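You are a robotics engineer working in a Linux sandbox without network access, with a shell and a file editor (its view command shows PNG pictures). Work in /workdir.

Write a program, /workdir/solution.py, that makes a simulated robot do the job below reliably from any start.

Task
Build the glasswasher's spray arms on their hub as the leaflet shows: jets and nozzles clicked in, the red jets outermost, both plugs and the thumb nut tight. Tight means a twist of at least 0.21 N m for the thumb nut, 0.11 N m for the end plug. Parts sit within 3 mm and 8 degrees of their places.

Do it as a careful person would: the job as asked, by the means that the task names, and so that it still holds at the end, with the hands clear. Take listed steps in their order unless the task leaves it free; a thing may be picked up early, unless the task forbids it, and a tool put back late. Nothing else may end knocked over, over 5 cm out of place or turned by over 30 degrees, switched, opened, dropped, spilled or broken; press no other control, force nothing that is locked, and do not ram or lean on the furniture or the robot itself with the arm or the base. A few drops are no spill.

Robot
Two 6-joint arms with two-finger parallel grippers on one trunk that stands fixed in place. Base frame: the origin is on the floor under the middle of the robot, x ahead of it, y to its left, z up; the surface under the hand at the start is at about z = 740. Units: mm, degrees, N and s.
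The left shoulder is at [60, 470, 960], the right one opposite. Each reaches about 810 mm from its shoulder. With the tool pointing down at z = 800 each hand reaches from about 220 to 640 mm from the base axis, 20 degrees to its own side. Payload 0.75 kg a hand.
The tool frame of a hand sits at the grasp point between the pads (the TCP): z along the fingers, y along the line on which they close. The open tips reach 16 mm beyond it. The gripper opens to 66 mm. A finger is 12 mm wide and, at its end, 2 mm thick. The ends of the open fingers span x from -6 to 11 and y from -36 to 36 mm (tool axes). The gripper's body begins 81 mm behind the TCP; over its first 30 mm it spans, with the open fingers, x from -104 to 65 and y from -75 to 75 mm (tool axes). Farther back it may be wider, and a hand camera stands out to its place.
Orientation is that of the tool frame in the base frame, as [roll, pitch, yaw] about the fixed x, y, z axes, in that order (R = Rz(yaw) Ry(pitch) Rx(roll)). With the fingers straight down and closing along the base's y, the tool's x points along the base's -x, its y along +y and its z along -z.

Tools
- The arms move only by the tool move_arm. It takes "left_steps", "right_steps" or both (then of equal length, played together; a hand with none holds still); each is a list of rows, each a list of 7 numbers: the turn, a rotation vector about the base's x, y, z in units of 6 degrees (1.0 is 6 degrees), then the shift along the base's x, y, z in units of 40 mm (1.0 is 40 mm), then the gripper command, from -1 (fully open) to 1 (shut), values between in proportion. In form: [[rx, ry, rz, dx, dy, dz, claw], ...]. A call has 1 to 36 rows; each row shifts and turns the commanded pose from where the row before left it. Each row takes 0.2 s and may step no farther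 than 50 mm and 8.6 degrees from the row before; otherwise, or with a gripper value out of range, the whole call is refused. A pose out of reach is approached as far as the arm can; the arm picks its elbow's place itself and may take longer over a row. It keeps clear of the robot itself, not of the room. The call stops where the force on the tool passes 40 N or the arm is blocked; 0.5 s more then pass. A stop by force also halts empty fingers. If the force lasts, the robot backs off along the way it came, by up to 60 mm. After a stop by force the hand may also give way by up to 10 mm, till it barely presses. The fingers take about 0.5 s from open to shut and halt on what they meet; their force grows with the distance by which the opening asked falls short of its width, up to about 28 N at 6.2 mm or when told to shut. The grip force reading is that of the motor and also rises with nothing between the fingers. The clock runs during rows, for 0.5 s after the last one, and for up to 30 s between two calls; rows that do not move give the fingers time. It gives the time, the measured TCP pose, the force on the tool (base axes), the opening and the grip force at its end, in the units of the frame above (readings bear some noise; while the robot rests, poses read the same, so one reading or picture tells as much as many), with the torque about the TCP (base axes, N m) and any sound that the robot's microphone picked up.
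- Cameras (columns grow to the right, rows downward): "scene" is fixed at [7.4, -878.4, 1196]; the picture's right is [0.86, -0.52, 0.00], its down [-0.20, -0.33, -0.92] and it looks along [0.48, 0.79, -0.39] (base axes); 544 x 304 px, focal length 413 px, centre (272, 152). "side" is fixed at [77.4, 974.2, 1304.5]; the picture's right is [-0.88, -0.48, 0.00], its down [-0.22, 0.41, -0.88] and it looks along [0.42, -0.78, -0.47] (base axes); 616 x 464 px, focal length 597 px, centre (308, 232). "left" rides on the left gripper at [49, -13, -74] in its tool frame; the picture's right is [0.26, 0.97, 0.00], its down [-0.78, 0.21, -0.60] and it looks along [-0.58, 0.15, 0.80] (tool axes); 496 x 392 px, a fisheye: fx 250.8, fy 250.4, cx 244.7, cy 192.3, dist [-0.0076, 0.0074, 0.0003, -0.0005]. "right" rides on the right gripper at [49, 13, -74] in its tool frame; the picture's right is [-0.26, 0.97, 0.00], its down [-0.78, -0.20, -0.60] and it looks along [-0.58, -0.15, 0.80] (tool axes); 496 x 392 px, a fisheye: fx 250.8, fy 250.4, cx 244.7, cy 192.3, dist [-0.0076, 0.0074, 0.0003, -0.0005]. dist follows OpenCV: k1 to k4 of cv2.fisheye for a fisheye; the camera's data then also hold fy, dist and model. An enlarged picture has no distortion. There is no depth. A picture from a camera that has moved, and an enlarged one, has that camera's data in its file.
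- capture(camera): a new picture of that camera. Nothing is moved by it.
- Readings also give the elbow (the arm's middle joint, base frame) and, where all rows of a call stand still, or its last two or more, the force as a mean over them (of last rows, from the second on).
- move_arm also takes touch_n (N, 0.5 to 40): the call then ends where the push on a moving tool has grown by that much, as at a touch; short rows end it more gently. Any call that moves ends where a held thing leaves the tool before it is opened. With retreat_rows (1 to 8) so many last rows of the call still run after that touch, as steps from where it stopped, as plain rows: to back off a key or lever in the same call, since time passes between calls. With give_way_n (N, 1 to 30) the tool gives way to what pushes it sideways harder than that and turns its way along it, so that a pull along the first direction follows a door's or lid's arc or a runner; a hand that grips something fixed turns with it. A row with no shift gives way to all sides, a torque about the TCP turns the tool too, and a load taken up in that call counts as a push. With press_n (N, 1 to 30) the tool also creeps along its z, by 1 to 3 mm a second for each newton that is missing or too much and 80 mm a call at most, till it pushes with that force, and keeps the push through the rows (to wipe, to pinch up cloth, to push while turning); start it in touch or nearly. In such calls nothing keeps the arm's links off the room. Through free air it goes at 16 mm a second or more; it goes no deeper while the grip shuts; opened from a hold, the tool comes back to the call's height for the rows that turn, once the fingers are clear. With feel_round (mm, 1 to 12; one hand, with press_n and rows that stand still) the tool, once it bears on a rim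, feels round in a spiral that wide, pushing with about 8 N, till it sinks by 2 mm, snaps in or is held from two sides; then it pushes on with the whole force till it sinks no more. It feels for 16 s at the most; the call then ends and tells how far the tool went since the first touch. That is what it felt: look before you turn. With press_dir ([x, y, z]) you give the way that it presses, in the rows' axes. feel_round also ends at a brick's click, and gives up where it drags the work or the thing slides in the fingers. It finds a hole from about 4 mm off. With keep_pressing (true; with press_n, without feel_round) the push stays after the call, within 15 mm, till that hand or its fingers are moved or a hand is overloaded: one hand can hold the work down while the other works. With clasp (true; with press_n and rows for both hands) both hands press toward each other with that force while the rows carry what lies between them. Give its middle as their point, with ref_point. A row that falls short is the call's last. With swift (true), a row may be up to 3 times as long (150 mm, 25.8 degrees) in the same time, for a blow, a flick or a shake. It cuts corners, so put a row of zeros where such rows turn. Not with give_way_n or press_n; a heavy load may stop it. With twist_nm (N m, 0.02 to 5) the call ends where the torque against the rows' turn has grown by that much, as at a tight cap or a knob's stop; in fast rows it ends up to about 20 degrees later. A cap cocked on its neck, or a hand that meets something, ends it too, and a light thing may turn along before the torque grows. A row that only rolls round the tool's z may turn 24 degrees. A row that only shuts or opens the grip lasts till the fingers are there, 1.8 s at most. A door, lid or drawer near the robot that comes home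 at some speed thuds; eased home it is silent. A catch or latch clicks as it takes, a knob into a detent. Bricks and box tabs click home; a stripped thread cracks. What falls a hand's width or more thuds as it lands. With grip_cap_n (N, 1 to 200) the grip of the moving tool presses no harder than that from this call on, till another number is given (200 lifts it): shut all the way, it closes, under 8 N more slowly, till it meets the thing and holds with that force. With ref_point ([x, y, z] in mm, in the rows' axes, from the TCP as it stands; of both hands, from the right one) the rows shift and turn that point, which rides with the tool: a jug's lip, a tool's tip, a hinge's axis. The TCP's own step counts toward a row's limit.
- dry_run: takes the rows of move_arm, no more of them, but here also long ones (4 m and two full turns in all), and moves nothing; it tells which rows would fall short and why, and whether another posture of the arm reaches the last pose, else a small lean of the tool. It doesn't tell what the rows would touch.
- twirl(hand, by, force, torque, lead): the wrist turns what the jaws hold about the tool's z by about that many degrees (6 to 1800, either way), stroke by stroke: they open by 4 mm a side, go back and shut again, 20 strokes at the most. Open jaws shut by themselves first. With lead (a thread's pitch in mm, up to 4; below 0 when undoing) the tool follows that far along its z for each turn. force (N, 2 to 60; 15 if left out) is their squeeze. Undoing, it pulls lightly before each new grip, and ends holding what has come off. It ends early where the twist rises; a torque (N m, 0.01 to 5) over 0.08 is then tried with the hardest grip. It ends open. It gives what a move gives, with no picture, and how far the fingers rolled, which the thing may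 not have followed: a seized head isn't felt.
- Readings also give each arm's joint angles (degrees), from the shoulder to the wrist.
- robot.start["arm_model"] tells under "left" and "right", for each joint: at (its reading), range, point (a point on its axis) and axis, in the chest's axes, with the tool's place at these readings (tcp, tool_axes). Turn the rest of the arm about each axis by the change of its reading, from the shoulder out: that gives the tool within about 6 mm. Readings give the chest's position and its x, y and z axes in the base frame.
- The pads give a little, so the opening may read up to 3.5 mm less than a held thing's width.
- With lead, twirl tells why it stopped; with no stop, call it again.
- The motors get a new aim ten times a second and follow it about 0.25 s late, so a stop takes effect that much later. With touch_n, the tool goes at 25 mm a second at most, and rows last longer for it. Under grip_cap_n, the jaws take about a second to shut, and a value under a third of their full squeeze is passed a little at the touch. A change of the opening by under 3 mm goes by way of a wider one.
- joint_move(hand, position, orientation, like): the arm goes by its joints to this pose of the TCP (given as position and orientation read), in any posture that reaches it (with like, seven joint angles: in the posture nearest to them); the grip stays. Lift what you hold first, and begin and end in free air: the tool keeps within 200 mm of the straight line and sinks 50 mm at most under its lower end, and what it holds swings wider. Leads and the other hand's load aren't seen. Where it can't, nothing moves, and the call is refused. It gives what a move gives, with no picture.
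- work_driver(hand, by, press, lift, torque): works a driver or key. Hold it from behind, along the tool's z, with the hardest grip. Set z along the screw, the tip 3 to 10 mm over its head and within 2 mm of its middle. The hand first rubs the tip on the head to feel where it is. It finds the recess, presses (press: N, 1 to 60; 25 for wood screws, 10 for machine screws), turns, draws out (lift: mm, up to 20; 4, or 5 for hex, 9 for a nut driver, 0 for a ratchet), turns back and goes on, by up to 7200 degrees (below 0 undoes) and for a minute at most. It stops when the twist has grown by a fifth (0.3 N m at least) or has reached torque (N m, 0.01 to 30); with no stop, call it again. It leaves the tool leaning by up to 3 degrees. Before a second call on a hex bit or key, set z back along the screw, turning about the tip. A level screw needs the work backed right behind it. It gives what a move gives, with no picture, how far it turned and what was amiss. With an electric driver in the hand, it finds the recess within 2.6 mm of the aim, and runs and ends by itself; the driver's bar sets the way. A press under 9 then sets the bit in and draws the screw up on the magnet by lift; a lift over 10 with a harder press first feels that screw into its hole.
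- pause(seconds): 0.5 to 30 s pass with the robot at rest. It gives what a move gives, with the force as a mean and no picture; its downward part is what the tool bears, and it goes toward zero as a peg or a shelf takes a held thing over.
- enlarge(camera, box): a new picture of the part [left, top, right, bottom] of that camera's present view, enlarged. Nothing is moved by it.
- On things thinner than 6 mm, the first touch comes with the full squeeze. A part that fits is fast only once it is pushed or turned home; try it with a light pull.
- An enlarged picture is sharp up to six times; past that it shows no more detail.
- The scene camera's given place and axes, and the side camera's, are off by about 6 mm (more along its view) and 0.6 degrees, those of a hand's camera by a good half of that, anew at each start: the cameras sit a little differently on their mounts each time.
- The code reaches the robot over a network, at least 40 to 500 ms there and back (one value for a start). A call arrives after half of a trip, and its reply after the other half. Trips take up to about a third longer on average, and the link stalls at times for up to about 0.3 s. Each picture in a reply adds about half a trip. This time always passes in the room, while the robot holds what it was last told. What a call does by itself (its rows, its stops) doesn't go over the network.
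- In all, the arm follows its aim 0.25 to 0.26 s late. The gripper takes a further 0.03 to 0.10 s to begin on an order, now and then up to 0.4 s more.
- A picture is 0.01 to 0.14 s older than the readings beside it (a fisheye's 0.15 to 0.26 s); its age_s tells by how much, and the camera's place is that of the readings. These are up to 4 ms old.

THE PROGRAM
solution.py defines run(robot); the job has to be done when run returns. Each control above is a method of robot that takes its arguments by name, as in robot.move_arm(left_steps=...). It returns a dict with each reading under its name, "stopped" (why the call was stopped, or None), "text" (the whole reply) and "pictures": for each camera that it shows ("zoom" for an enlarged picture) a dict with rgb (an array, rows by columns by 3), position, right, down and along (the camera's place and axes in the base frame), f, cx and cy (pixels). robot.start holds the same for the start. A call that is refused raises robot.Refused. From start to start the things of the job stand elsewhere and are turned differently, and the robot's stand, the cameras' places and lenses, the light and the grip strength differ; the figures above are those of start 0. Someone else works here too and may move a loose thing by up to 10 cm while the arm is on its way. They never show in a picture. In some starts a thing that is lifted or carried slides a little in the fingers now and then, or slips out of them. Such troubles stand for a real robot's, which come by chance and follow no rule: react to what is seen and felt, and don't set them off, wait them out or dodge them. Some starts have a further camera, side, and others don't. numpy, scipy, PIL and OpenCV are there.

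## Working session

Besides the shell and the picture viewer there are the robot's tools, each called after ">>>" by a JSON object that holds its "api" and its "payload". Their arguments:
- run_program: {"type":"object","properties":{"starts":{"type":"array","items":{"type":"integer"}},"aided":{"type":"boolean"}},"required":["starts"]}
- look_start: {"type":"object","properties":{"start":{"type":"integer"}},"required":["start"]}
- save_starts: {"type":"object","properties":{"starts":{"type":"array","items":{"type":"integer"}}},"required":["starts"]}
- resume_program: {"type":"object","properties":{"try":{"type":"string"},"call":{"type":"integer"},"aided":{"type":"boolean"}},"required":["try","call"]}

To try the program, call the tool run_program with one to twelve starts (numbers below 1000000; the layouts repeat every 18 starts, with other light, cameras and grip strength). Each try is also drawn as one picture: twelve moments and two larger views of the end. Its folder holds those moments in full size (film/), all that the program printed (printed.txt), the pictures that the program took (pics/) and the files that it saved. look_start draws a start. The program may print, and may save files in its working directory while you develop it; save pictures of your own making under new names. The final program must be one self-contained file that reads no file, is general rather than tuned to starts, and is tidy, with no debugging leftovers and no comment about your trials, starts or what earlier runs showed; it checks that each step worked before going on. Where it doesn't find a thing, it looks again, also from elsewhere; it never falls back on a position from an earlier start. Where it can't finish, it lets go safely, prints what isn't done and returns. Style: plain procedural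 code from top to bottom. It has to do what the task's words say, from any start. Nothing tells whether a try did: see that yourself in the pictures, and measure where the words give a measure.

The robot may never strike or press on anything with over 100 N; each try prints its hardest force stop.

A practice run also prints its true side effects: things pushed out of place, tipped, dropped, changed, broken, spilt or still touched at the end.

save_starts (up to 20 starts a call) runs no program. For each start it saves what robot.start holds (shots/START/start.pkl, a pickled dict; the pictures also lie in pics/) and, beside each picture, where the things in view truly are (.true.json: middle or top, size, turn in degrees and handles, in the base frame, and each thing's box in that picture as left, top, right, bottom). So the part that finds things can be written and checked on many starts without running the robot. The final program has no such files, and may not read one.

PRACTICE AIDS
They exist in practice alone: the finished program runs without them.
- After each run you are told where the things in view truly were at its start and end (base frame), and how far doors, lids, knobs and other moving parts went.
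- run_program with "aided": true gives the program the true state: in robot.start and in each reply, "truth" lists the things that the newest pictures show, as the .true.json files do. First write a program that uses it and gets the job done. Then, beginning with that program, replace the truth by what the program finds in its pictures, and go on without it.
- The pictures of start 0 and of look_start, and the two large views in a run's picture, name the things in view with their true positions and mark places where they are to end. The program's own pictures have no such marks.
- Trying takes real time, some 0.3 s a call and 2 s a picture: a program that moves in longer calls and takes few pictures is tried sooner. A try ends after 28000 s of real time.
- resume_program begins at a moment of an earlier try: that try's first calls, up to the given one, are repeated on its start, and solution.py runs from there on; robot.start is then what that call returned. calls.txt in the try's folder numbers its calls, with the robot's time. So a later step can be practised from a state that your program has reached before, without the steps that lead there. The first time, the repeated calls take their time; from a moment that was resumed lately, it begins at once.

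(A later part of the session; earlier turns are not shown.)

```bash
cd /workdir; cat dev/src/a_base.py dev/src/b_calib.py
```

```text
"""Builds the glasswasher's spray arms on their hub, in the order of the leaflet."""
from types import SimpleNamespace as Record

import cv2
import numpy as np
from scipy.fft import fft2, ifft2
from scipy.ndimage import gaussian_filter1d
from scipy.sparse import coo_matrix
from scipy.sparse.csgraph import dijkstra
from scipy.spatial import cKDTree
from scipy.spatial.transform import Rotation

HANDS = ("left", "right")
TABLE = 740.0
UP = np.array([0.0, 0.0, 1.0])
world = Record()


# ---------------------------------------------------------------- geometry

def turn(vector):
    """Rotation matrices of rotation vectors given in degrees."""
    vector = np.asarray(vector, float)
    return Rotation.from_rotvec(vector.reshape(-1, 3), degrees=True).as_matrix().reshape(vector.shape + (3,))


def turn_of(matrix):
    return Rotation.from_matrix(matrix).as_rotvec(degrees=True)


def about(axis, degrees):
    """Rotation matrices about the x (0), y (1) or z (2) axis."""
    angle = np.radians(degrees)
    matrix = np.zeros(np.shape(angle) + (3, 3))
    i, j = (axis + 1) % 3, (axis + 2) % 3
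    matrix[..., axis, axis] = 1
    matrix[..., i, i] = matrix[..., j, j] = np.cos(angle)
    matrix[..., j, i] = np.sin(angle)
    matrix[..., i, j] = -np.sin(angle)
    return matrix


def norm(vector):
    return np.sqrt((np.asarray(vector, float) ** 2).sum(-1))


def unit(vector):
    return vector / (norm(vector)[..., None] + 1e-12)


def apply(matrix, vector):
    return (matrix @ np.asarray(vector, float)[..., None])[..., 0]


def inverse(matrix):
    return np.swapaxes(matrix, -1, -2)


def wrap(degrees, period=360):
    return (degrees + period / 2) % period - period / 2


def bearing(vector):
    return np.degrees(np.arctan2(vector[..., 1], vector[..., 0]))


def angle_between(first, second):
    return np.degrees(np.arccos(np.clip((first * second).sum(-1), -1, 1)))


def tilt_of(direction):
    return angle_between(direction, UP)


def heading(degrees):
    return about(2, degrees)[..., 0]


def grid(*axes):
    """All combinations of the given values, one to a row."""
    return np.stack(np.meshgrid(*axes, indexing="ij"), -1).reshape(-1, len(axes)).astype(float)


# ---------------------------------------------------------------- kinematics

UPPER_ARM, FOREARM, HAND_LENGTH = 305.94, 300.0, 200.0
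FINGERTIP = np.array([2.9, 0.0, 16.4])
STIFFNESS = np.array([1.2, 2.5, 2.4, 1.0, 1.0, 0.35])  # N m for each degree
FINGERS_DOWN = np.diag([-1.0, 1.0, -1.0])
JOINT_LOW = np.array([-150, -60, 15, -165, 9, -168.0])
JOINT_HIGH = np.array([150, 81, 150, 165, 121, 168.0])


def tool_axes(yaw, lean=0.0, roll=0.0):
    """The tool faces yaw, its fingers reach out that way by lean, and it is rolled sideways."""
    return about(2, yaw) @ about(0, roll) @ about(1, -np.asarray(lean)) @ FINGERS_DOWN


def elbow_and_wrist(hand, joints):
    swing, upper, fore = about(2, joints[..., 0]), joints[..., 1], joints[..., 1] + joints[..., 2]
    elbow = hand.shoulder + UPPER_ARM * (swing @ about(1, upper))[..., 2]
    return elbow, elbow + FOREARM * (swing @ about(1, fore))[..., 2]


def pose_of(hand, joints):
    axes = (about(2, joints[..., 0]) @ about(1, joints[..., 1] + joints[..., 2]) @ about(2, joints[..., 3])
            @ about(1, joints[..., 4]) @ about(2, joints[..., 5]))
    return elbow_and_wrist(hand, joints)[1] + HAND_LENGTH * axes[..., 2], axes


def joints_of(hand, place, axes):
    wrist = place - HAND_LENGTH * axes[..., 2] - hand.shoulder
    cosine = (norm(wrist) ** 2 - UPPER_ARM ** 2 - FOREARM ** 2) / (2 * UPPER_ARM * FOREARM)
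    bend = np.arccos(np.clip(cosine, -1, 1))
    lift = (np.arctan2(norm(wrist[..., :2]), wrist[..., 2])
            - np.arctan2(FOREARM * np.sin(bend), UPPER_ARM + FOREARM * np.cos(bend)))
    rest = inverse(about(2, bearing(wrist)) @ about(1, np.degrees(lift + bend))) @ axes
    return np.degrees(np.stack([np.radians(bearing(wrist)), lift, bend,
                                np.arctan2(rest[..., 1, 2], rest[..., 0, 2]),
                                np.radians(tilt_of(rest[..., 2])),
                                np.arctan2(rest[..., 2, 1], -rest[..., 2, 0])], -1))


def joint_margin(hand, joints):
    """Degrees by which true joint angles stay inside the arm's useful range."""
    read = joints - hand.offset
    return np.minimum(read - JOINT_LOW, JOINT_HIGH - read).min(-1)


# ---------------------------------------------------------------- robot calls

def call(name, **arguments):
    reply = getattr(world.robot, name)(**arguments)
    if "left_position" in reply:
        world.reading = reply
    world.heard += " " + str(reply.get("heard", ""))
    debug_call(name, arguments, reply)  #DBG
    return reply


def reading(hand, name):
    return world.reading[hand.name + "_" + name]


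def read_pose(hand):
    angles = reading(hand, "orientation")
    return np.array(reading(hand, "position")), Rotation.from_euler("xyz", angles, degrees=True).as_matrix()


def true_joints(hand):
    return joints_of(hand, *read_pose(hand)) + hand.offset


def true_pose(hand):
    return pose_of(hand, true_joints(hand))


def camera_axes(picture):
    return Rotation.from_matrix(np.c_[picture["right"], picture["down"], picture["along"]]).as_matrix()


def set_up(robot):
    world.robot, world.reading, world.hands, world.heard = robot, robot.start, [], ""
    world.hub, world.loose, world.fitted, world.done, world.missed = None, [], {}, set(), []
    for name in HANDS:
        shoulder = np.add(robot.start["arm_model"][name]["point"][1], robot.start["chest position"])
        hand = Record(name=name, side=np.sign(shoulder[1]), shoulder=shoulder.round(), offset=np.zeros(6),
                      opening=66.0, span=0.0, held=None, bias=np.zeros(6))
        place, axes = read_pose(hand)
        picture = robot.start["pictures"][name]
        hand.given_mount = (axes.T @ (picture["position"] - place), axes.T @ camera_axes(picture))
        hand.mount = hand.given_mount
        hand.lens = lens_of(picture)
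        hand.command = joints_of(hand, place, axes)
        world.hands.append(hand)


# ---------------------------------------------------------------- motion

def sag_and_friction(joints):
    """How far each joint hangs below its aim, and how far it trails it, in degrees."""
    sag = np.zeros(joints.shape) + [0, 0.62, 0.57, 0, -0.18, 0]
    sag[..., 1] += 0.9 * np.sin(np.radians(joints[..., 1]))
    friction = np.zeros(joints.shape) + [0.25, 0, 0.5, 0.19, 0.15, 0.33]
    friction[..., 1] = 0.58 * sag[..., 1]
    return sag, friction


def rows_for(hand, commands):
    places, axes = pose_of(hand, np.vstack([hand.command, commands]))
    claw = np.full((len(commands), 1), np.clip(1 - hand.opening / 33, -1, 1))
    return np.hstack([turn_of(axes[1:] @ inverse(axes[:-1])) / 6, np.diff(places, axis=0) / 40, claw]).tolist()


def play(moves, **options):
    """Sends (hand, commanded joints) pairs of equal length as rows; False if the move was stopped."""
    for first in range(0, len(moves[0][1]), 36):
        rows = {hand.name + "_steps": rows_for(hand, path[first:first + 36]) for hand, path in moves}
        reply = call("move_arm", **rows, **options)
        for hand, path in moves:
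            hand.command = path[first:first + 36][-1]
            debug_lag(hand, reply, options)  #DBG
        if reply["stopped"]:
            for hand, _ in moves:
                anchor(hand)
            return False
    return True


def path_lengths(hand, path):
    """Distance along a joint path, in which a degree of turn counts as 5.5 mm."""
    places, axes = pose_of(hand, path)
    steps = np.maximum(norm(np.diff(places, axis=0)), 5.5 * norm(turn_of(axes[1:] @ inverse(axes[:-1]))))
    return np.r_[0, np.cumsum(steps + 1e-6)]


def along(path, lengths, at):
    return np.stack([np.interp(at, lengths, column) for column in path.T], -1)


def give_under(hand, joints, force):
    """By how many degrees the aim has to lie beyond each soft joint for the fingertips to exert a force."""
    places, axes = pose_of(hand, joints + 0.01 * np.vstack([np.zeros(6), np.eye(6)]))
    tips = places + axes @ FINGERTIP
    return (tips[1:] - tips[0]) @ force / np.radians(10) / STIFFNESS


def paced(hand, waypoints, speed, force):
    """Commands, one to a row, that lead through true joint angles with an easy start and end."""
    path = np.vstack([true_joints(hand), waypoints]) - hand.offset
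    path = along(path, np.arange(len(path)), np.linspace(0, len(path) - 1, 6 * len(path)))
    lengths = path_lengths(hand, path)
    for count in range(1, 400):
        steps = np.minimum(speed, np.minimum(np.arange(1, count + 1) * 10.0, np.arange(count, 0, -1) * 7.0 - 3))
        if steps.sum() >= lengths[-1]:
            break
    path = along(path, lengths, np.r_[0, np.cumsum(steps)] / steps.sum() * lengths[-1])
    sag, friction = sag_and_friction(path[1:])
    sag += hand.bias - give_under(hand, path[len(path) // 2], force)
    commands, lead = path[1:] - sag, np.clip((hand.command - path[0] + sag[0]) / friction[0], -1, 1)
    for row, change in enumerate(np.diff(path, axis=0)):
        lead = np.clip(lead + change / 0.12, -1, 1)
        commands[row] += lead * friction[row]
    return commands


def within_rows(hand, commands):
    """Splits any step that is longer than a row may be."""
    path = np.vstack([hand.command, commands])
    pieces = np.ceil(np.diff(path_lengths(hand, path)) / 45).astype(int)
    return np.vstack([np.linspace(a, b, n + 1)[1:] for a, b, n in zip(path[:-1], path[1:], pieces)])


def follow(moves, speed=40.0, rest=0, force=np.zeros(3), **options):
    """Leads each hand through its true joint angles at so many mm a row, then rests so many rows."""
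    paths = [within_rows(hand, paced(hand, waypoints, speed, force)) for hand, waypoints in moves]
    count = max(map(len, paths)) + rest
    return play([(hand, path[np.minimum(np.arange(count), len(path) - 1)]) for (hand, _), path in zip(moves, paths)],
                **options)


def anchor(hand):
    """Makes the commanded pose known again, by setting it where the hand rests."""
    read = joints_of(hand, *read_pose(hand))
    hand.command = read - sag_and_friction(read)[0]
    place, axes = pose_of(hand, hand.command)
    try:
        call("joint_move", hand=hand.name, position=place.tolist(), like=list(reading(hand, "joint angles")),
             orientation=Rotation.from_matrix(axes).as_euler("xyz", degrees=True).tolist())
    except world.robot.Refused:
        log("ANCHOR REFUSED", traceback.format_exc()[-300:])  #DBG
        hand.command = read


# ---------------------------------------------------------------- cameras

def lens_of(picture):
    height, width = picture["rgb"].shape[:2]
    fisheye = picture.get("model") == "fisheye"
    return Record(focal=np.array([picture["f"], picture.get("fy", picture["f"])]), size=np.array([width, height]),
                  middle=np.array([picture["cx"], picture["cy"]]), dist=picture["dist"] if fisheye else None)


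def distortion(lens, angle):
    return 1 + sum(k * angle ** (2 * i + 2) for i, k in enumerate(lens.dist))


def to_pixels(lens, points):
    """Pixels of points given in the camera's axes."""
    if lens.dist is None:
        return lens.middle + lens.focal * points[..., :2] / np.maximum(points[..., 2:], 1e-3)
    radius = norm(points[..., :2]) + 1e-9
    angle = np.arctan2(radius, points[..., 2])
    return lens.middle + lens.focal * points[..., :2] * (angle * distortion(lens, angle) / radius)[..., None]


def to_rays(lens, pixels):
    flat = (pixels - lens.middle) / lens.focal
    if lens.dist is None:
        return unit(np.concatenate([flat, np.ones(flat.shape[:-1] + (1,))], -1))
    angle = radius = norm(flat)[..., None] + 1e-9
    for _ in range(3):
        angle = radius / distortion(lens, angle)
    return np.concatenate([np.sin(angle) * flat / radius, np.cos(angle)], -1)


def camera_pose(hand, place, axes):
    return place + apply(axes, hand.mount[0]), axes @ hand.mount[1]


def locate_view(view):
    view.tool = pose_of(view.hand, view.joints + view.hand.offset)
    view.place, view.axes = camera_pose(view.hand, *view.tool)


def project(view, points):
    return to_pixels(view.lens, (points - view.place) @ view.axes)


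def rays(view, pixels):
    return to_rays(view.lens, np.asarray(pixels, float)) @ view.axes.T


def take_view(hand, box=None):
    """A picture of the hand's camera, enlarged if a box is given, with the camera's true pose."""
    if box is None:
        reply = call("capture", camera=hand.name)
    else:
        reply = call("enlarge", camera=hand.name, box=[float(value) for value in box])
    picture = next(iter(reply["pictures"].values()))
    axes = camera_axes(picture) @ hand.given_mount[1].T
    view = Record(hand=hand, rgb=picture["rgb"], lens=lens_of(picture), opening=reading(hand, "opening"),
                  joints=joints_of(hand, picture["position"] - axes @ hand.given_mount[0], axes))
    locate_view(view)
    debug_view(view, reply)  #DBG
    return view


# ---------------------------------------------------------------- the gripper

FINGER = [(16.4, -2.1, 7.9, 0.1, 1.7), (-24, -16.5, 16, 4, 19.5), (-45, -24, 27, 6, 26), (-81, -30, 28, 0, 30)]


def finger_sections(opening, margin=0.0):
    """Corners of both fingers' cross-sections in the tool's axes, by finger and section."""
    return np.array([[[(x, side * (opening / 2 + y), z + margin) for x in (back - margin, front + margin)
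                       for y in (inner - margin, outer + margin)] for z, back, front, inner, outer in FINGER]
                     for side in (-1, 1)])


def clear_of_fingers(view, margin):
    """A mask of the picture without the lens's dark rim, the gripper and so many mm round the fingers."""
    width, height = view.lens.size
    lines = to_rays(view.lens, grid(np.arange(1, height, 4), np.arange(1, width, 4))[:, ::-1])
    clear = (lines[:, 2] > 0.52) & (lines @ view.hand.mount[1][2] > 0.34)
    mask = cv2.resize(np.uint8(255) * clear.reshape(-1, (width + 2) // 4), (width, height), interpolation=cv2.INTER_NEAREST)
    mask[:3], mask[-3:], mask[:, :3], mask[:, -3:] = 0, 0, 0, 0
    for finger in finger_sections(view.opening, margin):
        for corners in np.hstack([finger[:-1], finger[1:]]):
            points = corners[:, None] + np.linspace(0, 1, 9)[:, None, None, None] * (corners - corners[:, None])
            local = (points.reshape(-1, 3) - view.hand.mount[0]) @ view.hand.mount[1]
            pixels = np.clip(to_pixels(view.lens, local[local[:, 2] > 1]), -2e4, 2e4)
            cv2.fillConvexPoly(mask, cv2.convexHull(pixels.round().astype(np.int32)), 0)
    return mask
# ---------------------------------------------------------------- calibration

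def feature_matches(views):
    """View numbers and camera rays of the features that two pictures share."""
    sift, found = cv2.SIFT_create(1200, contrastThreshold=0.012, enable_precise_upscale=True), []
    for view in views:
        keys, marks = sift.detectAndCompute(cv2.cvtColor(view.rgb, cv2.COLOR_RGB2GRAY), clear_of_fingers(view, 3))
        found.append((to_rays(view.lens, np.array([key.pt for key in keys])),
                      np.sqrt(marks / marks.sum(1, keepdims=True))))
    pairs, first, second = [], [], []
    for i, (rays_i, marks_i) in enumerate(found):
        for j, (rays_j, marks_j) in enumerate(found[:i]):
            likeness = marks_i @ marks_j.T
            best, rows = likeness.argmax(1), np.arange(len(likeness))
            top, mutual = likeness[rows, best], likeness.argmax(0)[best] == rows
            likeness[rows, best] = 0
            good = mutual & (1 - top < 0.62 * (1 - likeness.max(1)))
            pairs += [(i, j)] * good.sum()
            first.append(rays_i[good])
            second.append(rays_j[best[good]])
    return np.array(pairs), np.vstack(first), np.vstack(second)


def set_calibration(values, views):
    for hand, own in zip(world.hands, values.reshape(2, 12)):
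        hand.offset = own[:6]
        hand.mount = (hand.given_mount[0] + own[6:9], turn(own[9:]) @ hand.given_mount[1])
    for view in views:
        locate_view(view)


def calibrate(views):
    """Finds the joints' true zeros and the cameras' true mounts, so that the rays of shared features meet.

    Returns the points where they meet.
    """
    pairs, first, second = feature_matches(views)
    spread = np.tile([0.7, 0.7, 0.7, 2.5, 2.5, 2.5, 2.5, 2.5, 2.5, 0.3, 0.3, 0.3], 2)

    def misfit(values):
        set_calibration(values, views)
        places, axes = np.array([view.place for view in views]), np.array([view.axes for view in views])
        a, b = apply(axes[pairs[:, 0]], first), apply(axes[pairs[:, 1]], second)
        base, across = places[pairs[:, 1]] - places[pairs[:, 0]], np.cross(a, b)
        skew = (base * across).sum(1) / np.hypot(norm(np.cross(base, a)), norm(np.cross(base, b)))
        ranges = [(np.cross(base, ray) * across).sum(1) / (norm(across) ** 2 + 1e-9) for ray in (b, a)]
        ahead = (np.minimum(*ranges) > 60) & (np.maximum(*ranges) < 2500)
        return np.degrees(skew), ahead, places[pairs[:, 0]] + ranges[0][:, None] * a

    values = np.zeros(24)
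    for scale in np.r_[np.geomspace(3, 0.1, 16), [0.1] * 4]:
        skew, ahead, _ = misfit(values)
        slopes = np.stack([(misfit(values + 0.01 * step)[0] - skew) / 0.01 for step in np.eye(24)], 1)
        weight = ahead / (1 + (skew / scale) ** 2) ** 2 / (2 * scale) ** 2
        normal = slopes.T @ (weight[:, None] * slopes) + np.diag(spread ** -2.0)
        values = values - np.linalg.solve(normal, slopes.T @ (weight * skew) + values / spread ** 2)
    skew, ahead, points = misfit(values)
    agree = ahead & (np.abs(skew) < 0.15)
    log("calibration", len(skew), agree.sum(), values, np.sqrt(np.diag(np.linalg.inv(normal))) * 10)  #DBG
    DBG.cal = values  #DBG
    return points[agree]
```

```bash
cd /workdir; cat dev/src/c_fit.py dev/src/d_things.py
```

```text
# ---------------------------------------------------------------- solids

def circle(radius, x=0.0, y=0.0, count=32):
    return [x, y] + radius * heading(np.arange(count) * 360 / count)[:, :2]


def rectangle(length, width, corner=0.01):
    arcs = [heading(np.linspace(start, start + 90, 5))[:, :2] * corner
            + np.sign(heading(start + 45)[:2]) * [length / 2 - corner, width / 2 - corner] for start in range(0, 360, 90)]
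    return np.vstack(arcs)


def edge_of(outline, height, step):
    """Evenly spaced points and their tangents along a closed outline at a height."""
    loop = np.vstack([outline, outline[:1]])
    lengths = np.r_[0, np.cumsum(norm(np.diff(loop, axis=0)) + 1e-9)]
    count = max(20, int(lengths[-1] / step))
    at = (np.arange(count) + 0.5) * lengths[-1] / count
    points = np.c_[along(loop, lengths, at), np.full(count, height)]
    ahead = along(loop, lengths, at + 0.45 * min(2, at[0])) - along(loop, lengths, at - 0.45 * min(2, at[0]))
    return np.hstack([points, unit(np.c_[ahead, np.zeros(count)])])


def section(outlines, cell):
    """A raster of the area inside the first outline and outside the others."""
    corner = outlines[0].min(0) - 2 * cell
    raster = np.zeros(((outlines[0].max(0) - corner) / cell + 3).astype(int)[::-1], np.uint8)
    cv2.fillPoly(raster, [np.round((outline - corner) / cell * 16).astype(np.int32) for outline in outlines], 1, shift=4)
    return Record(raster=cv2.erode(raster, np.ones((3, 3))), corner=corner, cell=cell)


def lathe(profile, marks=(), step=2.5, smooth=()):
    """A solid of revolution from its (radius, height) outline; marks are further circles on its surface."""
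    profile = np.array(profile, float)
    circles = [point for i, point in enumerate(profile) if point[0] > 0 and i not in smooth] + list(marks)
    walls = [(a, b) for a, b in zip(profile[:-1], profile[1:]) if b[1] - a[1] > 1.5 and min(a[0], b[0]) > 0]
    return Record(round=True, walls=walls, step=step, section=section([profile - [0.5, 0] * (profile[:, :1] == 0)], 0.15),
                  edges=np.vstack([edge_of(circle(radius, count=96), height, step) for radius, height in circles]))


def prism(outline, low, high, holes=(), step=4.0, foot=True):
    """An upright solid with holes that open at its top."""
    edges = [edge_of(outline, high, step)] + [edge_of(hole, high, step / 2) for hole in holes]
    return Record(round=False, walls=[], low=low, high=high, section=section([outline], 0.3),
                  edges=np.vstack(edges + [edge_of(outline, low, 2 * step)] * foot))


def inside(solid, points):
    flat = np.stack([norm(points[..., :2]), points[..., 2]], -1) if solid.round else points[..., :2]
    cut = solid.section
    cells = np.clip(np.round((flat - cut.corner) / cut.cell).astype(int), 0, np.array(cut.raster.shape[::-1]) - 1)
    filled = cut.raster[cells[..., 1], cells[..., 0]] > 0
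    return filled if solid.round else filled & (points[..., 2] > solid.low + 0.1) & (points[..., 2] < solid.high - 0.1)


def outline_seen_from(solid, eye):
    """The solid's edges, and the lines along which its round walls turn away from the eye."""
    edges = [solid.edges]
    for (r0, z0), (r1, z1) in solid.walls:
        cosine = (r0 + (r1 - r0) / (z1 - z0) * (eye[2] - z0)) / (norm(eye[:2]) + 1e-9)
        share = np.linspace(0, 1, int((z1 - z0) / solid.step * 2) + 3)[1:-1, None]
        for side in (-1, 1) if abs(cosine) < 1 else ():
            out = heading(bearing(eye) + side * np.degrees(np.arccos(cosine)))
            foot, line = r0 * out + z0 * UP, (r1 - r0) * out + (z1 - z0) * UP
            edges.append(np.hstack([foot + share * line, 0 * share + unit(line)]))
    return np.vstack(edges)


def hidden(points, eye, things):
    """Which points lie behind one of the things, as seen from the eye."""
    strides = np.r_[0.6, 1.2, 2, 3, 4.5, 6, 8, 10, 12.5, 15:40:3, 42:170:6]
    line = points[:, None] + strides[:, None] * unit(eye - points)[:, None]
    covered = np.zeros(len(points), bool)
    for thing in things:
        near = norm(line - thing.place) < thing.shape.reach
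        local, filled = (line[near] - thing.place) @ thing.axes, np.zeros(near.shape, bool)
        filled[near] = np.any([inside(solid, local) for solid in thing.shape.solids], 0)
        covered |= filled.any(1)
    return covered


def sample(image, pixels):
    """Image values between pixels, for an array of pixels of any shape."""
    flat = pixels.reshape(-1, 2).astype(np.float32)
    padded = np.resize(flat, (len(flat) // 1000 + 1, 1000, 2))
    values = cv2.remap(image, padded, None, cv2.INTER_LINEAR, borderMode=cv2.BORDER_CONSTANT)
    return values.reshape((-1,) + image.shape[2:])[:len(flat)].reshape(pixels.shape[:-1] + image.shape[2:])


def visible_edges(thing, view, things):
    """Edge points of the thing that none of the things hides, their pixels and the edges' normals in the picture."""
    eye = (view.place - thing.place) @ thing.axes
    edges = np.vstack([outline_seen_from(solid, eye) for solid in thing.shape.solids])
    points, tangents = thing.place + edges[:, :3] @ thing.axes.T, edges[:, 3:] @ thing.axes.T
    pixels = project(view, points)
    shown = (sample(usable(view), pixels) == 255) & ((points - view.place) @ view.axes[:, 2] > 20)
    shown[shown] = ~hidden(points[shown], view.place, things)
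    ahead = unit(project(view, points[shown] + 0.1 * tangents[shown]) - pixels[shown])
    return points[shown], pixels[shown], ahead[:, ::-1] * [1, -1]


# ---------------------------------------------------------------- fitting shapes to pictures

def brightness(rgb):
    """Colours on a scale on which a change of light is about a shift."""
    return np.log(rgb.astype(np.float32) + 25)


def edge_field(image, faint):
    """Each pixel's edge strength from 0 to 1, as a vector at twice the angle of the edge's normal."""
    dx, dy = (cv2.Scharr(image, -1, *order, scale=1 / 32).reshape(image.shape[:2] + (-1,)) for order in ((1, 0), (0, 1)))
    xx, yy, xy = (dx * dx).mean(2), (dy * dy).mean(2), (dx * dy).mean(2)
    return np.dstack([xx - yy, 2 * xy]) / (xx + yy + faint ** 2)[..., None]


def doubled(normals):
    return np.stack([normals[..., 0] ** 2 - normals[..., 1] ** 2, 2 * normals[..., 0] * normals[..., 1]], -1)


def usable(view):
    if not hasattr(view, "usable"):
        view.usable = clear_of_fingers(view, 0.9)
    return view.usable


def prepare(view):
    if not hasattr(view, "field"):
        view.smooth = cv2.GaussianBlur(brightness(view.rgb), (0, 0), 1.1 if view.lens.dist is None else 0.6)
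        slope = cv2.Scharr(view.smooth, -1, 1, 0, scale=1 / 32)
        view.faint = max(0.003, 3.5 * float(np.median(np.abs(slope[usable(view) > 0])))) if usable(view).any() else 1.0
        view.field = edge_field(view.smooth, 2 * view.faint) * (usable(view) > 0)[..., None]


def moved(thing, change, frame, pivot):
    """The thing shifted along and turned about the frame's axes, by mm and degrees."""
    rotation = turn(frame @ change[3:])
    return Record(**{**vars(thing), "axes": rotation @ thing.axes,
                     "place": pivot + frame @ change[:3] + rotation @ (thing.place - pivot)})


def pixel_slopes(view, points, pixels, frame, pivot):
    """How the pixels move with each of the six ways of moving."""
    steps = [np.broadcast_to(axis, points.shape) for axis in frame.T]
    steps += [np.cross(np.radians(axis), points - pivot) for axis in frame.T]
    return np.stack([(project(view, points + 0.05 * step) - pixels) / 0.05 for step in steps], -1)


def nearest_edges(view, pixels, normals, reach):
    """Distance along each normal to the most likely edge of the picture, and that edge's strength."""
    offsets = np.arange(-reach - 1, reach + 1.1, 0.5)
    line = pixels[:, None] + offsets[:, None] * normals[:, None]
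    profile = sum(sample(view.smooth, line + side * normals[:, None, ::-1] * [1, -1]) for side in (-1.5, 0, 1.5)) / 3
    slope = np.sqrt(((profile[:, 2:] - profile[:, :-2]) ** 2).mean(2))
    before, here, after = slope[:, :-2], slope[:, 1:-1], slope[:, 2:]
    strength = here ** 2 / (here ** 2 + (1.5 * view.faint) ** 2) * ((here >= before) & (here > after))
    strength = strength * (sample(usable(view), line[:, 2:-2]) > 127)
    best = (strength * here ** 0.3 * np.exp(-(offsets[2:-2] / reach) ** 2)).argmax(1)[:, None]
    before, here, after, strength = (np.take_along_axis(a, best, 1)[:, 0] for a in (before, here, after, strength))
    between = np.clip((before - after) / np.minimum(2 * (before - 2 * here + after), -1e-9), -0.5, 0.5)
    return offsets[2:-2][best[:, 0]] + 0.5 * between, strength


def fit(thing, views, spread, frame=np.eye(3), others=(), riders=(), tries=400):
    """The pose near the thing's, within the six spreads, whose edges lie best on those of the pictures.

    Others may hide it, riders move with it. Returns a copy of the thing; its support is the share of the
    edge points that found an edge.
    """
    spread, total = np.array(spread, float) + 1e-4, np.zeros(6)
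    pivot, others, chance = thing.place + thing.shape.middle * thing.axes[:, 2], list(others), np.random.default_rng(0)
    for view in views:
        prepare(view)

    def look():
        group, seen = [moved(member, total, frame, pivot) for member in (thing, *riders)], []
        for view in views:
            points, pixels, normals = map(np.vstack, zip(*[visible_edges(member, view, group + others) for member in group]))
            if len(points) > 8:
                seen.append((view, pixels, normals, pixel_slopes(view, points, pixels, frame, pivot + frame @ total[:3])))
        return seen

    width = np.diag(spread)
    for stage in range(7 if tries else 0):
        if stage in (0, 2, 4):
            seen, centre = look(), total.copy()
        guesses = total + np.vstack([np.zeros(6), chance.normal(size=(tries * (3 if stage == 0 else 1), 6)) @ width])
        score, count = np.zeros(len(guesses)), 1
        for view, pixels, normals, slopes in seen:
            stride = len(pixels) * len(seen) // 500 + 1
            pixels, normals, slopes = pixels[::stride], normals[::stride], slopes[::stride]
            blur = np.clip(0.2 * np.sqrt((((normals[:, None] @ slopes)[:, 0] @ width.T) ** 2).sum(1).mean()), 0.6, 6)
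            field = cv2.GaussianBlur(view.field, (0, 0), blur) * max(1.0, blur / 2)
            at = pixels + np.einsum("nij,gj->gni", slopes, guesses - centre, optimize=True)
            score, count = score + np.einsum("gni,ni->g", sample(field, at), doubled(normals)), count + len(pixels)
        order = np.argsort(0.002 * ((guesses / spread) ** 2).sum(1) - score / count)
        total, elite = guesses[order[0]], guesses[order[:16]]
        width = np.linalg.cholesky((elite - total).T @ (elite - total) / 32 + 0.12 * width.T @ width).T
    support, count = 0.0, 0
    for reach in (4, 3, 2.5, 2):
        seen = look()
        if not seen:
            break
        found = [nearest_edges(view, pixels, normals, reach) for view, pixels, normals, _ in seen]
        gaps, strength = (np.concatenate(column) for column in zip(*found))
        slopes, step = np.vstack([(normals[:, None] @ slopes)[:, 0] for *_, normals, slopes in seen]), np.zeros(6)
        for _ in range(5):
            weight = strength / (1 + ((gaps - slopes @ step) / (0.4 * reach)) ** 2) ** 2
            normal = slopes.T @ (weight[:, None] * slopes) / 4 + np.diag(spread ** -2.0)
            step = np.linalg.solve(normal, slopes.T @ (weight * gaps) / 4 - total / spread ** 2)
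        total, count = total + step, len(gaps)
        support = float(np.mean(strength * np.exp(-((gaps - slopes @ step) / 1.5) ** 2)))
    result = moved(thing, total, frame, pivot)
    result.support, result.count = support, count
    debug_fit([moved(member, total, frame, pivot) for member in (thing, *riders)], views, others)  #DBG
    return result


# ---------------------------------------------------------------- the things of the job

def block(length, width, corner, low, high, wall=1e3):
    """A rounded box for keeping clear of; with a wall it is hollow."""
    return length / 2, width / 2, corner, low, high, wall


def drum(radius, low, high, wall=1e3):
    return block(2 * radius, 2 * radius, radius, low, high, wall)


def shape_of(solids, blocks, **more):
    blocks = np.array(blocks, float)
    height, spread = blocks[:, 4].max(), (norm(blocks[:, :2] - blocks[:, 2:3]) + blocks[:, 2]).max()
    return Record(**{"solids": solids, "blocks": blocks, "height": height, "middle": height / 2, "spread": spread,
                     "reach": np.hypot(spread, height) + 1, "round": solids[0].round, "small": spread < 30, "hue": None,
                     "stem": 0.0, **more})


def stemmed(profile, hue, marks=()):
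    """A jet, nozzle or plug: a head that the fingers hold, on a stem."""
    (radius, stem), (_, shoulder), height = profile[4], profile[5], profile[-1][1]
    return shape_of([lathe(profile, marks, 1.5)], [drum(profile[3][0], 0, stem), drum(radius, stem, height)],
                    profile=profile, hue=hue, stem=stem, width=2 * radius, band=(stem, shoulder))


def bush(profile, hue):
    radius, height = np.max(profile, 0)
    return shape_of([lathe(profile, step=2)], [drum(radius, 0, height)], profile=profile, hue=hue, width=2 * radius,
                    band=(0, height))


def spray_arm(length, width, end, height, slot, holes):
    corners = np.vstack([circle(width / 2), circle(end, length / 2 - end), circle(end, end - length / 2)])
    outline = cv2.convexHull(corners.astype(np.float32))[:, 0].astype(float)
    holes = [rectangle(*slot)] + [circle(radius, side * x) for x, radius in holes for side in (-1, 1)]
    return shape_of([prism(outline, 0, height, holes)], [block(length, width / 2 + end, end, 0, height),
                                                         block(length / 3, width, 5, 0, height)],
                    width=width, band=(0, height))


def spindle(radius, flat):
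    return np.clip(circle(radius, count=64), [-radius, -flat], [radius, flat])


def space(length, width, low, high):
    """A box that is only kept clear of."""
    return shape_of([prism(rectangle(9, 9), low, high)], [block(length, width, 0, low, high)])


def tray(length, width, floor, rim):
    return shape_of([prism(rectangle(length - 4, width - 4, 12), rim - 3, rim - 2, step=8, foot=False)],
                    [block(length, width, 12, 0, floor), block(length, width, 12, 0, rim, 5)])


JET = [(0, 0), (3.5, 0), (5, 3), (5, 8.5), (9, 8.5), (9, 19.6), (6, 22.8), (0, 22.8)]
NOZZLE = [(0, 0), (2.6, 0), (4, 2.8), (4, 7.9), (7, 7.9), (7, 18), (4, 21.1), (0, 21.1)]
PLUG = [(0, 0), (5.3, 0), (7.75, 2.5), (7.75, 10.3), (12.2, 10.3), (12.2, 31.7), (0, 31.7)]
SCREEN = [(19.2, 0), (58.5, 0), (58.5, 7.5), (55, 7.5), (55, 1.5), (23.6, 1.5), (23.6, 26), (19.2, 26)]
SHAPES = {
    "hub": shape_of([prism(rectangle(200, 140, 2), 0, 10), lathe([(0, 10), (18, 10), (18, 48), (15, 54), (0, 54)], step=2),
                     prism(spindle(10, 7.2), 54, 127, step=1.5), prism(spindle(8, 5.2), 127, 130, step=1.5, foot=False),
                     lathe([(0, 130), (4, 130), (4, 151), (3, 152), (0, 152)], step=1.5)],
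                    [block(200, 140, 2, 0, 10), drum(18, 10, 54), drum(10, 54, 130), drum(4, 130, 152)], middle=10),
    "table": shape_of([prism(rectangle(600, 1200), -1, 0, step=10, foot=False)], [block(600, 1200, 0, -40, 0)]),
    "ground": space(3000, 3000, -200, 0),
    "crossbar": space(260, 1260, 0, 110),
    "leaflet": space(330, 460, -100, 0),
    "round the plate": space(224, 164, 0, 1),
    "under the wash arm": space(400, 96, 0, 1),
    "under the rinse arm": space(76, 310, 0, 1),
    "boss": shape_of([lathe([(0, 10), (18, 10), (18, 48), (0, 48)])], [drum(18, 10, 54)], width=36, band=(16, 30)),
    "spot": shape_of([lathe([(0, 0), (4, 0), (4, 1), (0, 1)])], [drum(4, 0, 1)], width=0, band=(0, 1)),
    "mat tray": tray(384, 240, 8, 13),
    "steel tray": tray(326, 232, 4, 11),
    "rack": shape_of([prism(rectangle(140, 190, 5), 0, 10, step=6, foot=False)], [block(140, 190, 5, 0, 10)]),
    "scrap screen": shape_of([lathe(SCREEN, step=3)], [drum(58.5, 0, 2), drum(58.5, 0, 7.5, 4), drum(23.6, 0, 26)],
                             width=47.2, band=(6, 26)),
    "bearing ring": bush([(10.5, 0), (20, 0), (20, 12), (11.5, 12), (10.5, 11)], None),
    "spacer sleeve": bush([(10.35, 0), (15, 0), (15, 26), (11.35, 26), (10.35, 25.2)], 143),
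    "thrust washer": bush([(4.5, 0), (15, 0), (15, 8), (5.5, 8), (4.5, 7)], 25),
    "thumb nut": bush([(0, 0), (16, 0), (16, 16.7), (16, 18.7), (0, 20)], 42),
    "wash arm": spray_arm(360, 46, 17.5, 22, (20.8, 14.8), [(48, 5.8), (80, 5.8), (112, 5.8), (162, 8.4)]),
    "rinse arm": spray_arm(280, 36, 11, 16, (14.8, 20.8), [(60, 4.6), (115, 4.6)]),
    "end plug": stemmed(PLUG, "black"),
    "blue jet": stemmed(JET, 221, [(3.15, 22.9)]),
    "red jet": stemmed(JET, 2, [(3.15, 22.9)]),
    "nozzle": stemmed(NOZZLE, 47, [(2.45, 21.2)]),
}
FLOORS = {"mat tray": 8, "steel tray": 4, "rack": 14, "hub": 11}

# The leaflet's steps: the part, the step whose part carries it (None: the hub), and its place and turn on that.
WASH_ARM, RINSE_ARM = 2, 12
STEPS = ([("scrap screen", None, (0, 0, 12), 0), ("bearing ring", None, (0, 0, 54), 0), ("wash arm", None, (0, 0, 66), 0)]
         + [("end plug", WASH_ARM, (x, 0, 11.7), 0) for x in (-162, 162)]
         + [("red jet", WASH_ARM, (x, 0, 13.5), 0) for x in (-112, 112)]
         + [("blue jet", WASH_ARM, (x, 0, 13.5), 0) for x in (-48, 48, -80, 80)]
         + [("spacer sleeve", None, (0, 0, 88), 0), ("rinse arm", None, (0, 0, 114), 90)]
         + [("nozzle", RINSE_ARM, (x, 0, 8.1), 0) for x in (-60, 60, -115, 115)]
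         + [("thrust washer", None, (0, 0, 130), 0), ("thumb nut", None, (0, 0, 138), 0)])


def new_thing(kind, place, axes=np.eye(3)):
    return Record(kind=kind, shape=SHAPES[kind], place=np.array(place, float), axes=axes, proud=0.0)


def posed(thing, place, axes):
    return Record(**{**vars(thing), "place": place, "axes": axes})


def move_to(thing, pose):
    thing.place, thing.axes = pose.place, pose.axes


def carrier_of(step):
    """What the step's part goes on: as it was seen if it is fitted, else where it is going to be."""
    under = STEPS[step][1]
    return world.hub if under is None else world.fitted.get(under) or seat_of(under)


def seat_of(step):
    (kind, _, place, yaw), carrier = STEPS[step], carrier_of(step)
    return new_thing(kind, carrier.place + carrier.axes @ place, carrier.axes @ about(2, yaw))


def loose_for(step):
    return [part for part in world.loose if part.kind == STEPS[step][0]]


def middle_of(thing):
    return thing.place + thing.shape.middle * thing.axes[..., 2]


def box_distance(a, b):
    return np.hypot(np.maximum(a, 0), np.maximum(b, 0)) + np.minimum(np.maximum(a, b), 0)


def side_distance(box, local):
    """How far points in a thing's axes lie outside the plan of one of its blocks."""
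    length, width, corner, _, _, wall = box
    flat = box_distance(np.abs(local[..., 0]) - length + corner, np.abs(local[..., 1]) - width + corner) - corner
    return np.maximum(flat, -wall - flat)


def distance_to(thing, points):
    """How far the points lie outside the thing's blocks; negative inside."""
    local = (points - thing.place) @ thing.axes
    return np.min([box_distance(side_distance(box, local), np.maximum(box[3] - local[..., 2], local[..., 2] - box[4]))
                   for box in thing.shape.blocks], 0)


def plan_distance(thing, points):
    """How far the points lie beside the thing, seen from above."""
    flat = (points[..., :2] - middle_of(thing)[:2]) @ about(2, bearing(thing.axes[:, 0]))[:2, :2]
    if thing.axes[2, 2] < 0.99 and thing.shape.round:
        return norm(flat) - max(thing.shape.spread, thing.shape.middle) - 2
    return np.min([side_distance(box, flat) for box in thing.shape.blocks], 0)


def floor_height(points, floors):
    """The height of the table, or of the tray, rack or hub's plate on it, at the points."""
    heights = np.full(points.shape[:-1], TABLE)
    for thing in floors:
        heights[plan_distance(thing, points) < 0] = TABLE + FLOORS[thing.kind]
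    return heights


def is_aloft(part):
    """Whether a part is up on the work and not on the table."""
    return middle_of(part)[2] > TABLE + 45
```

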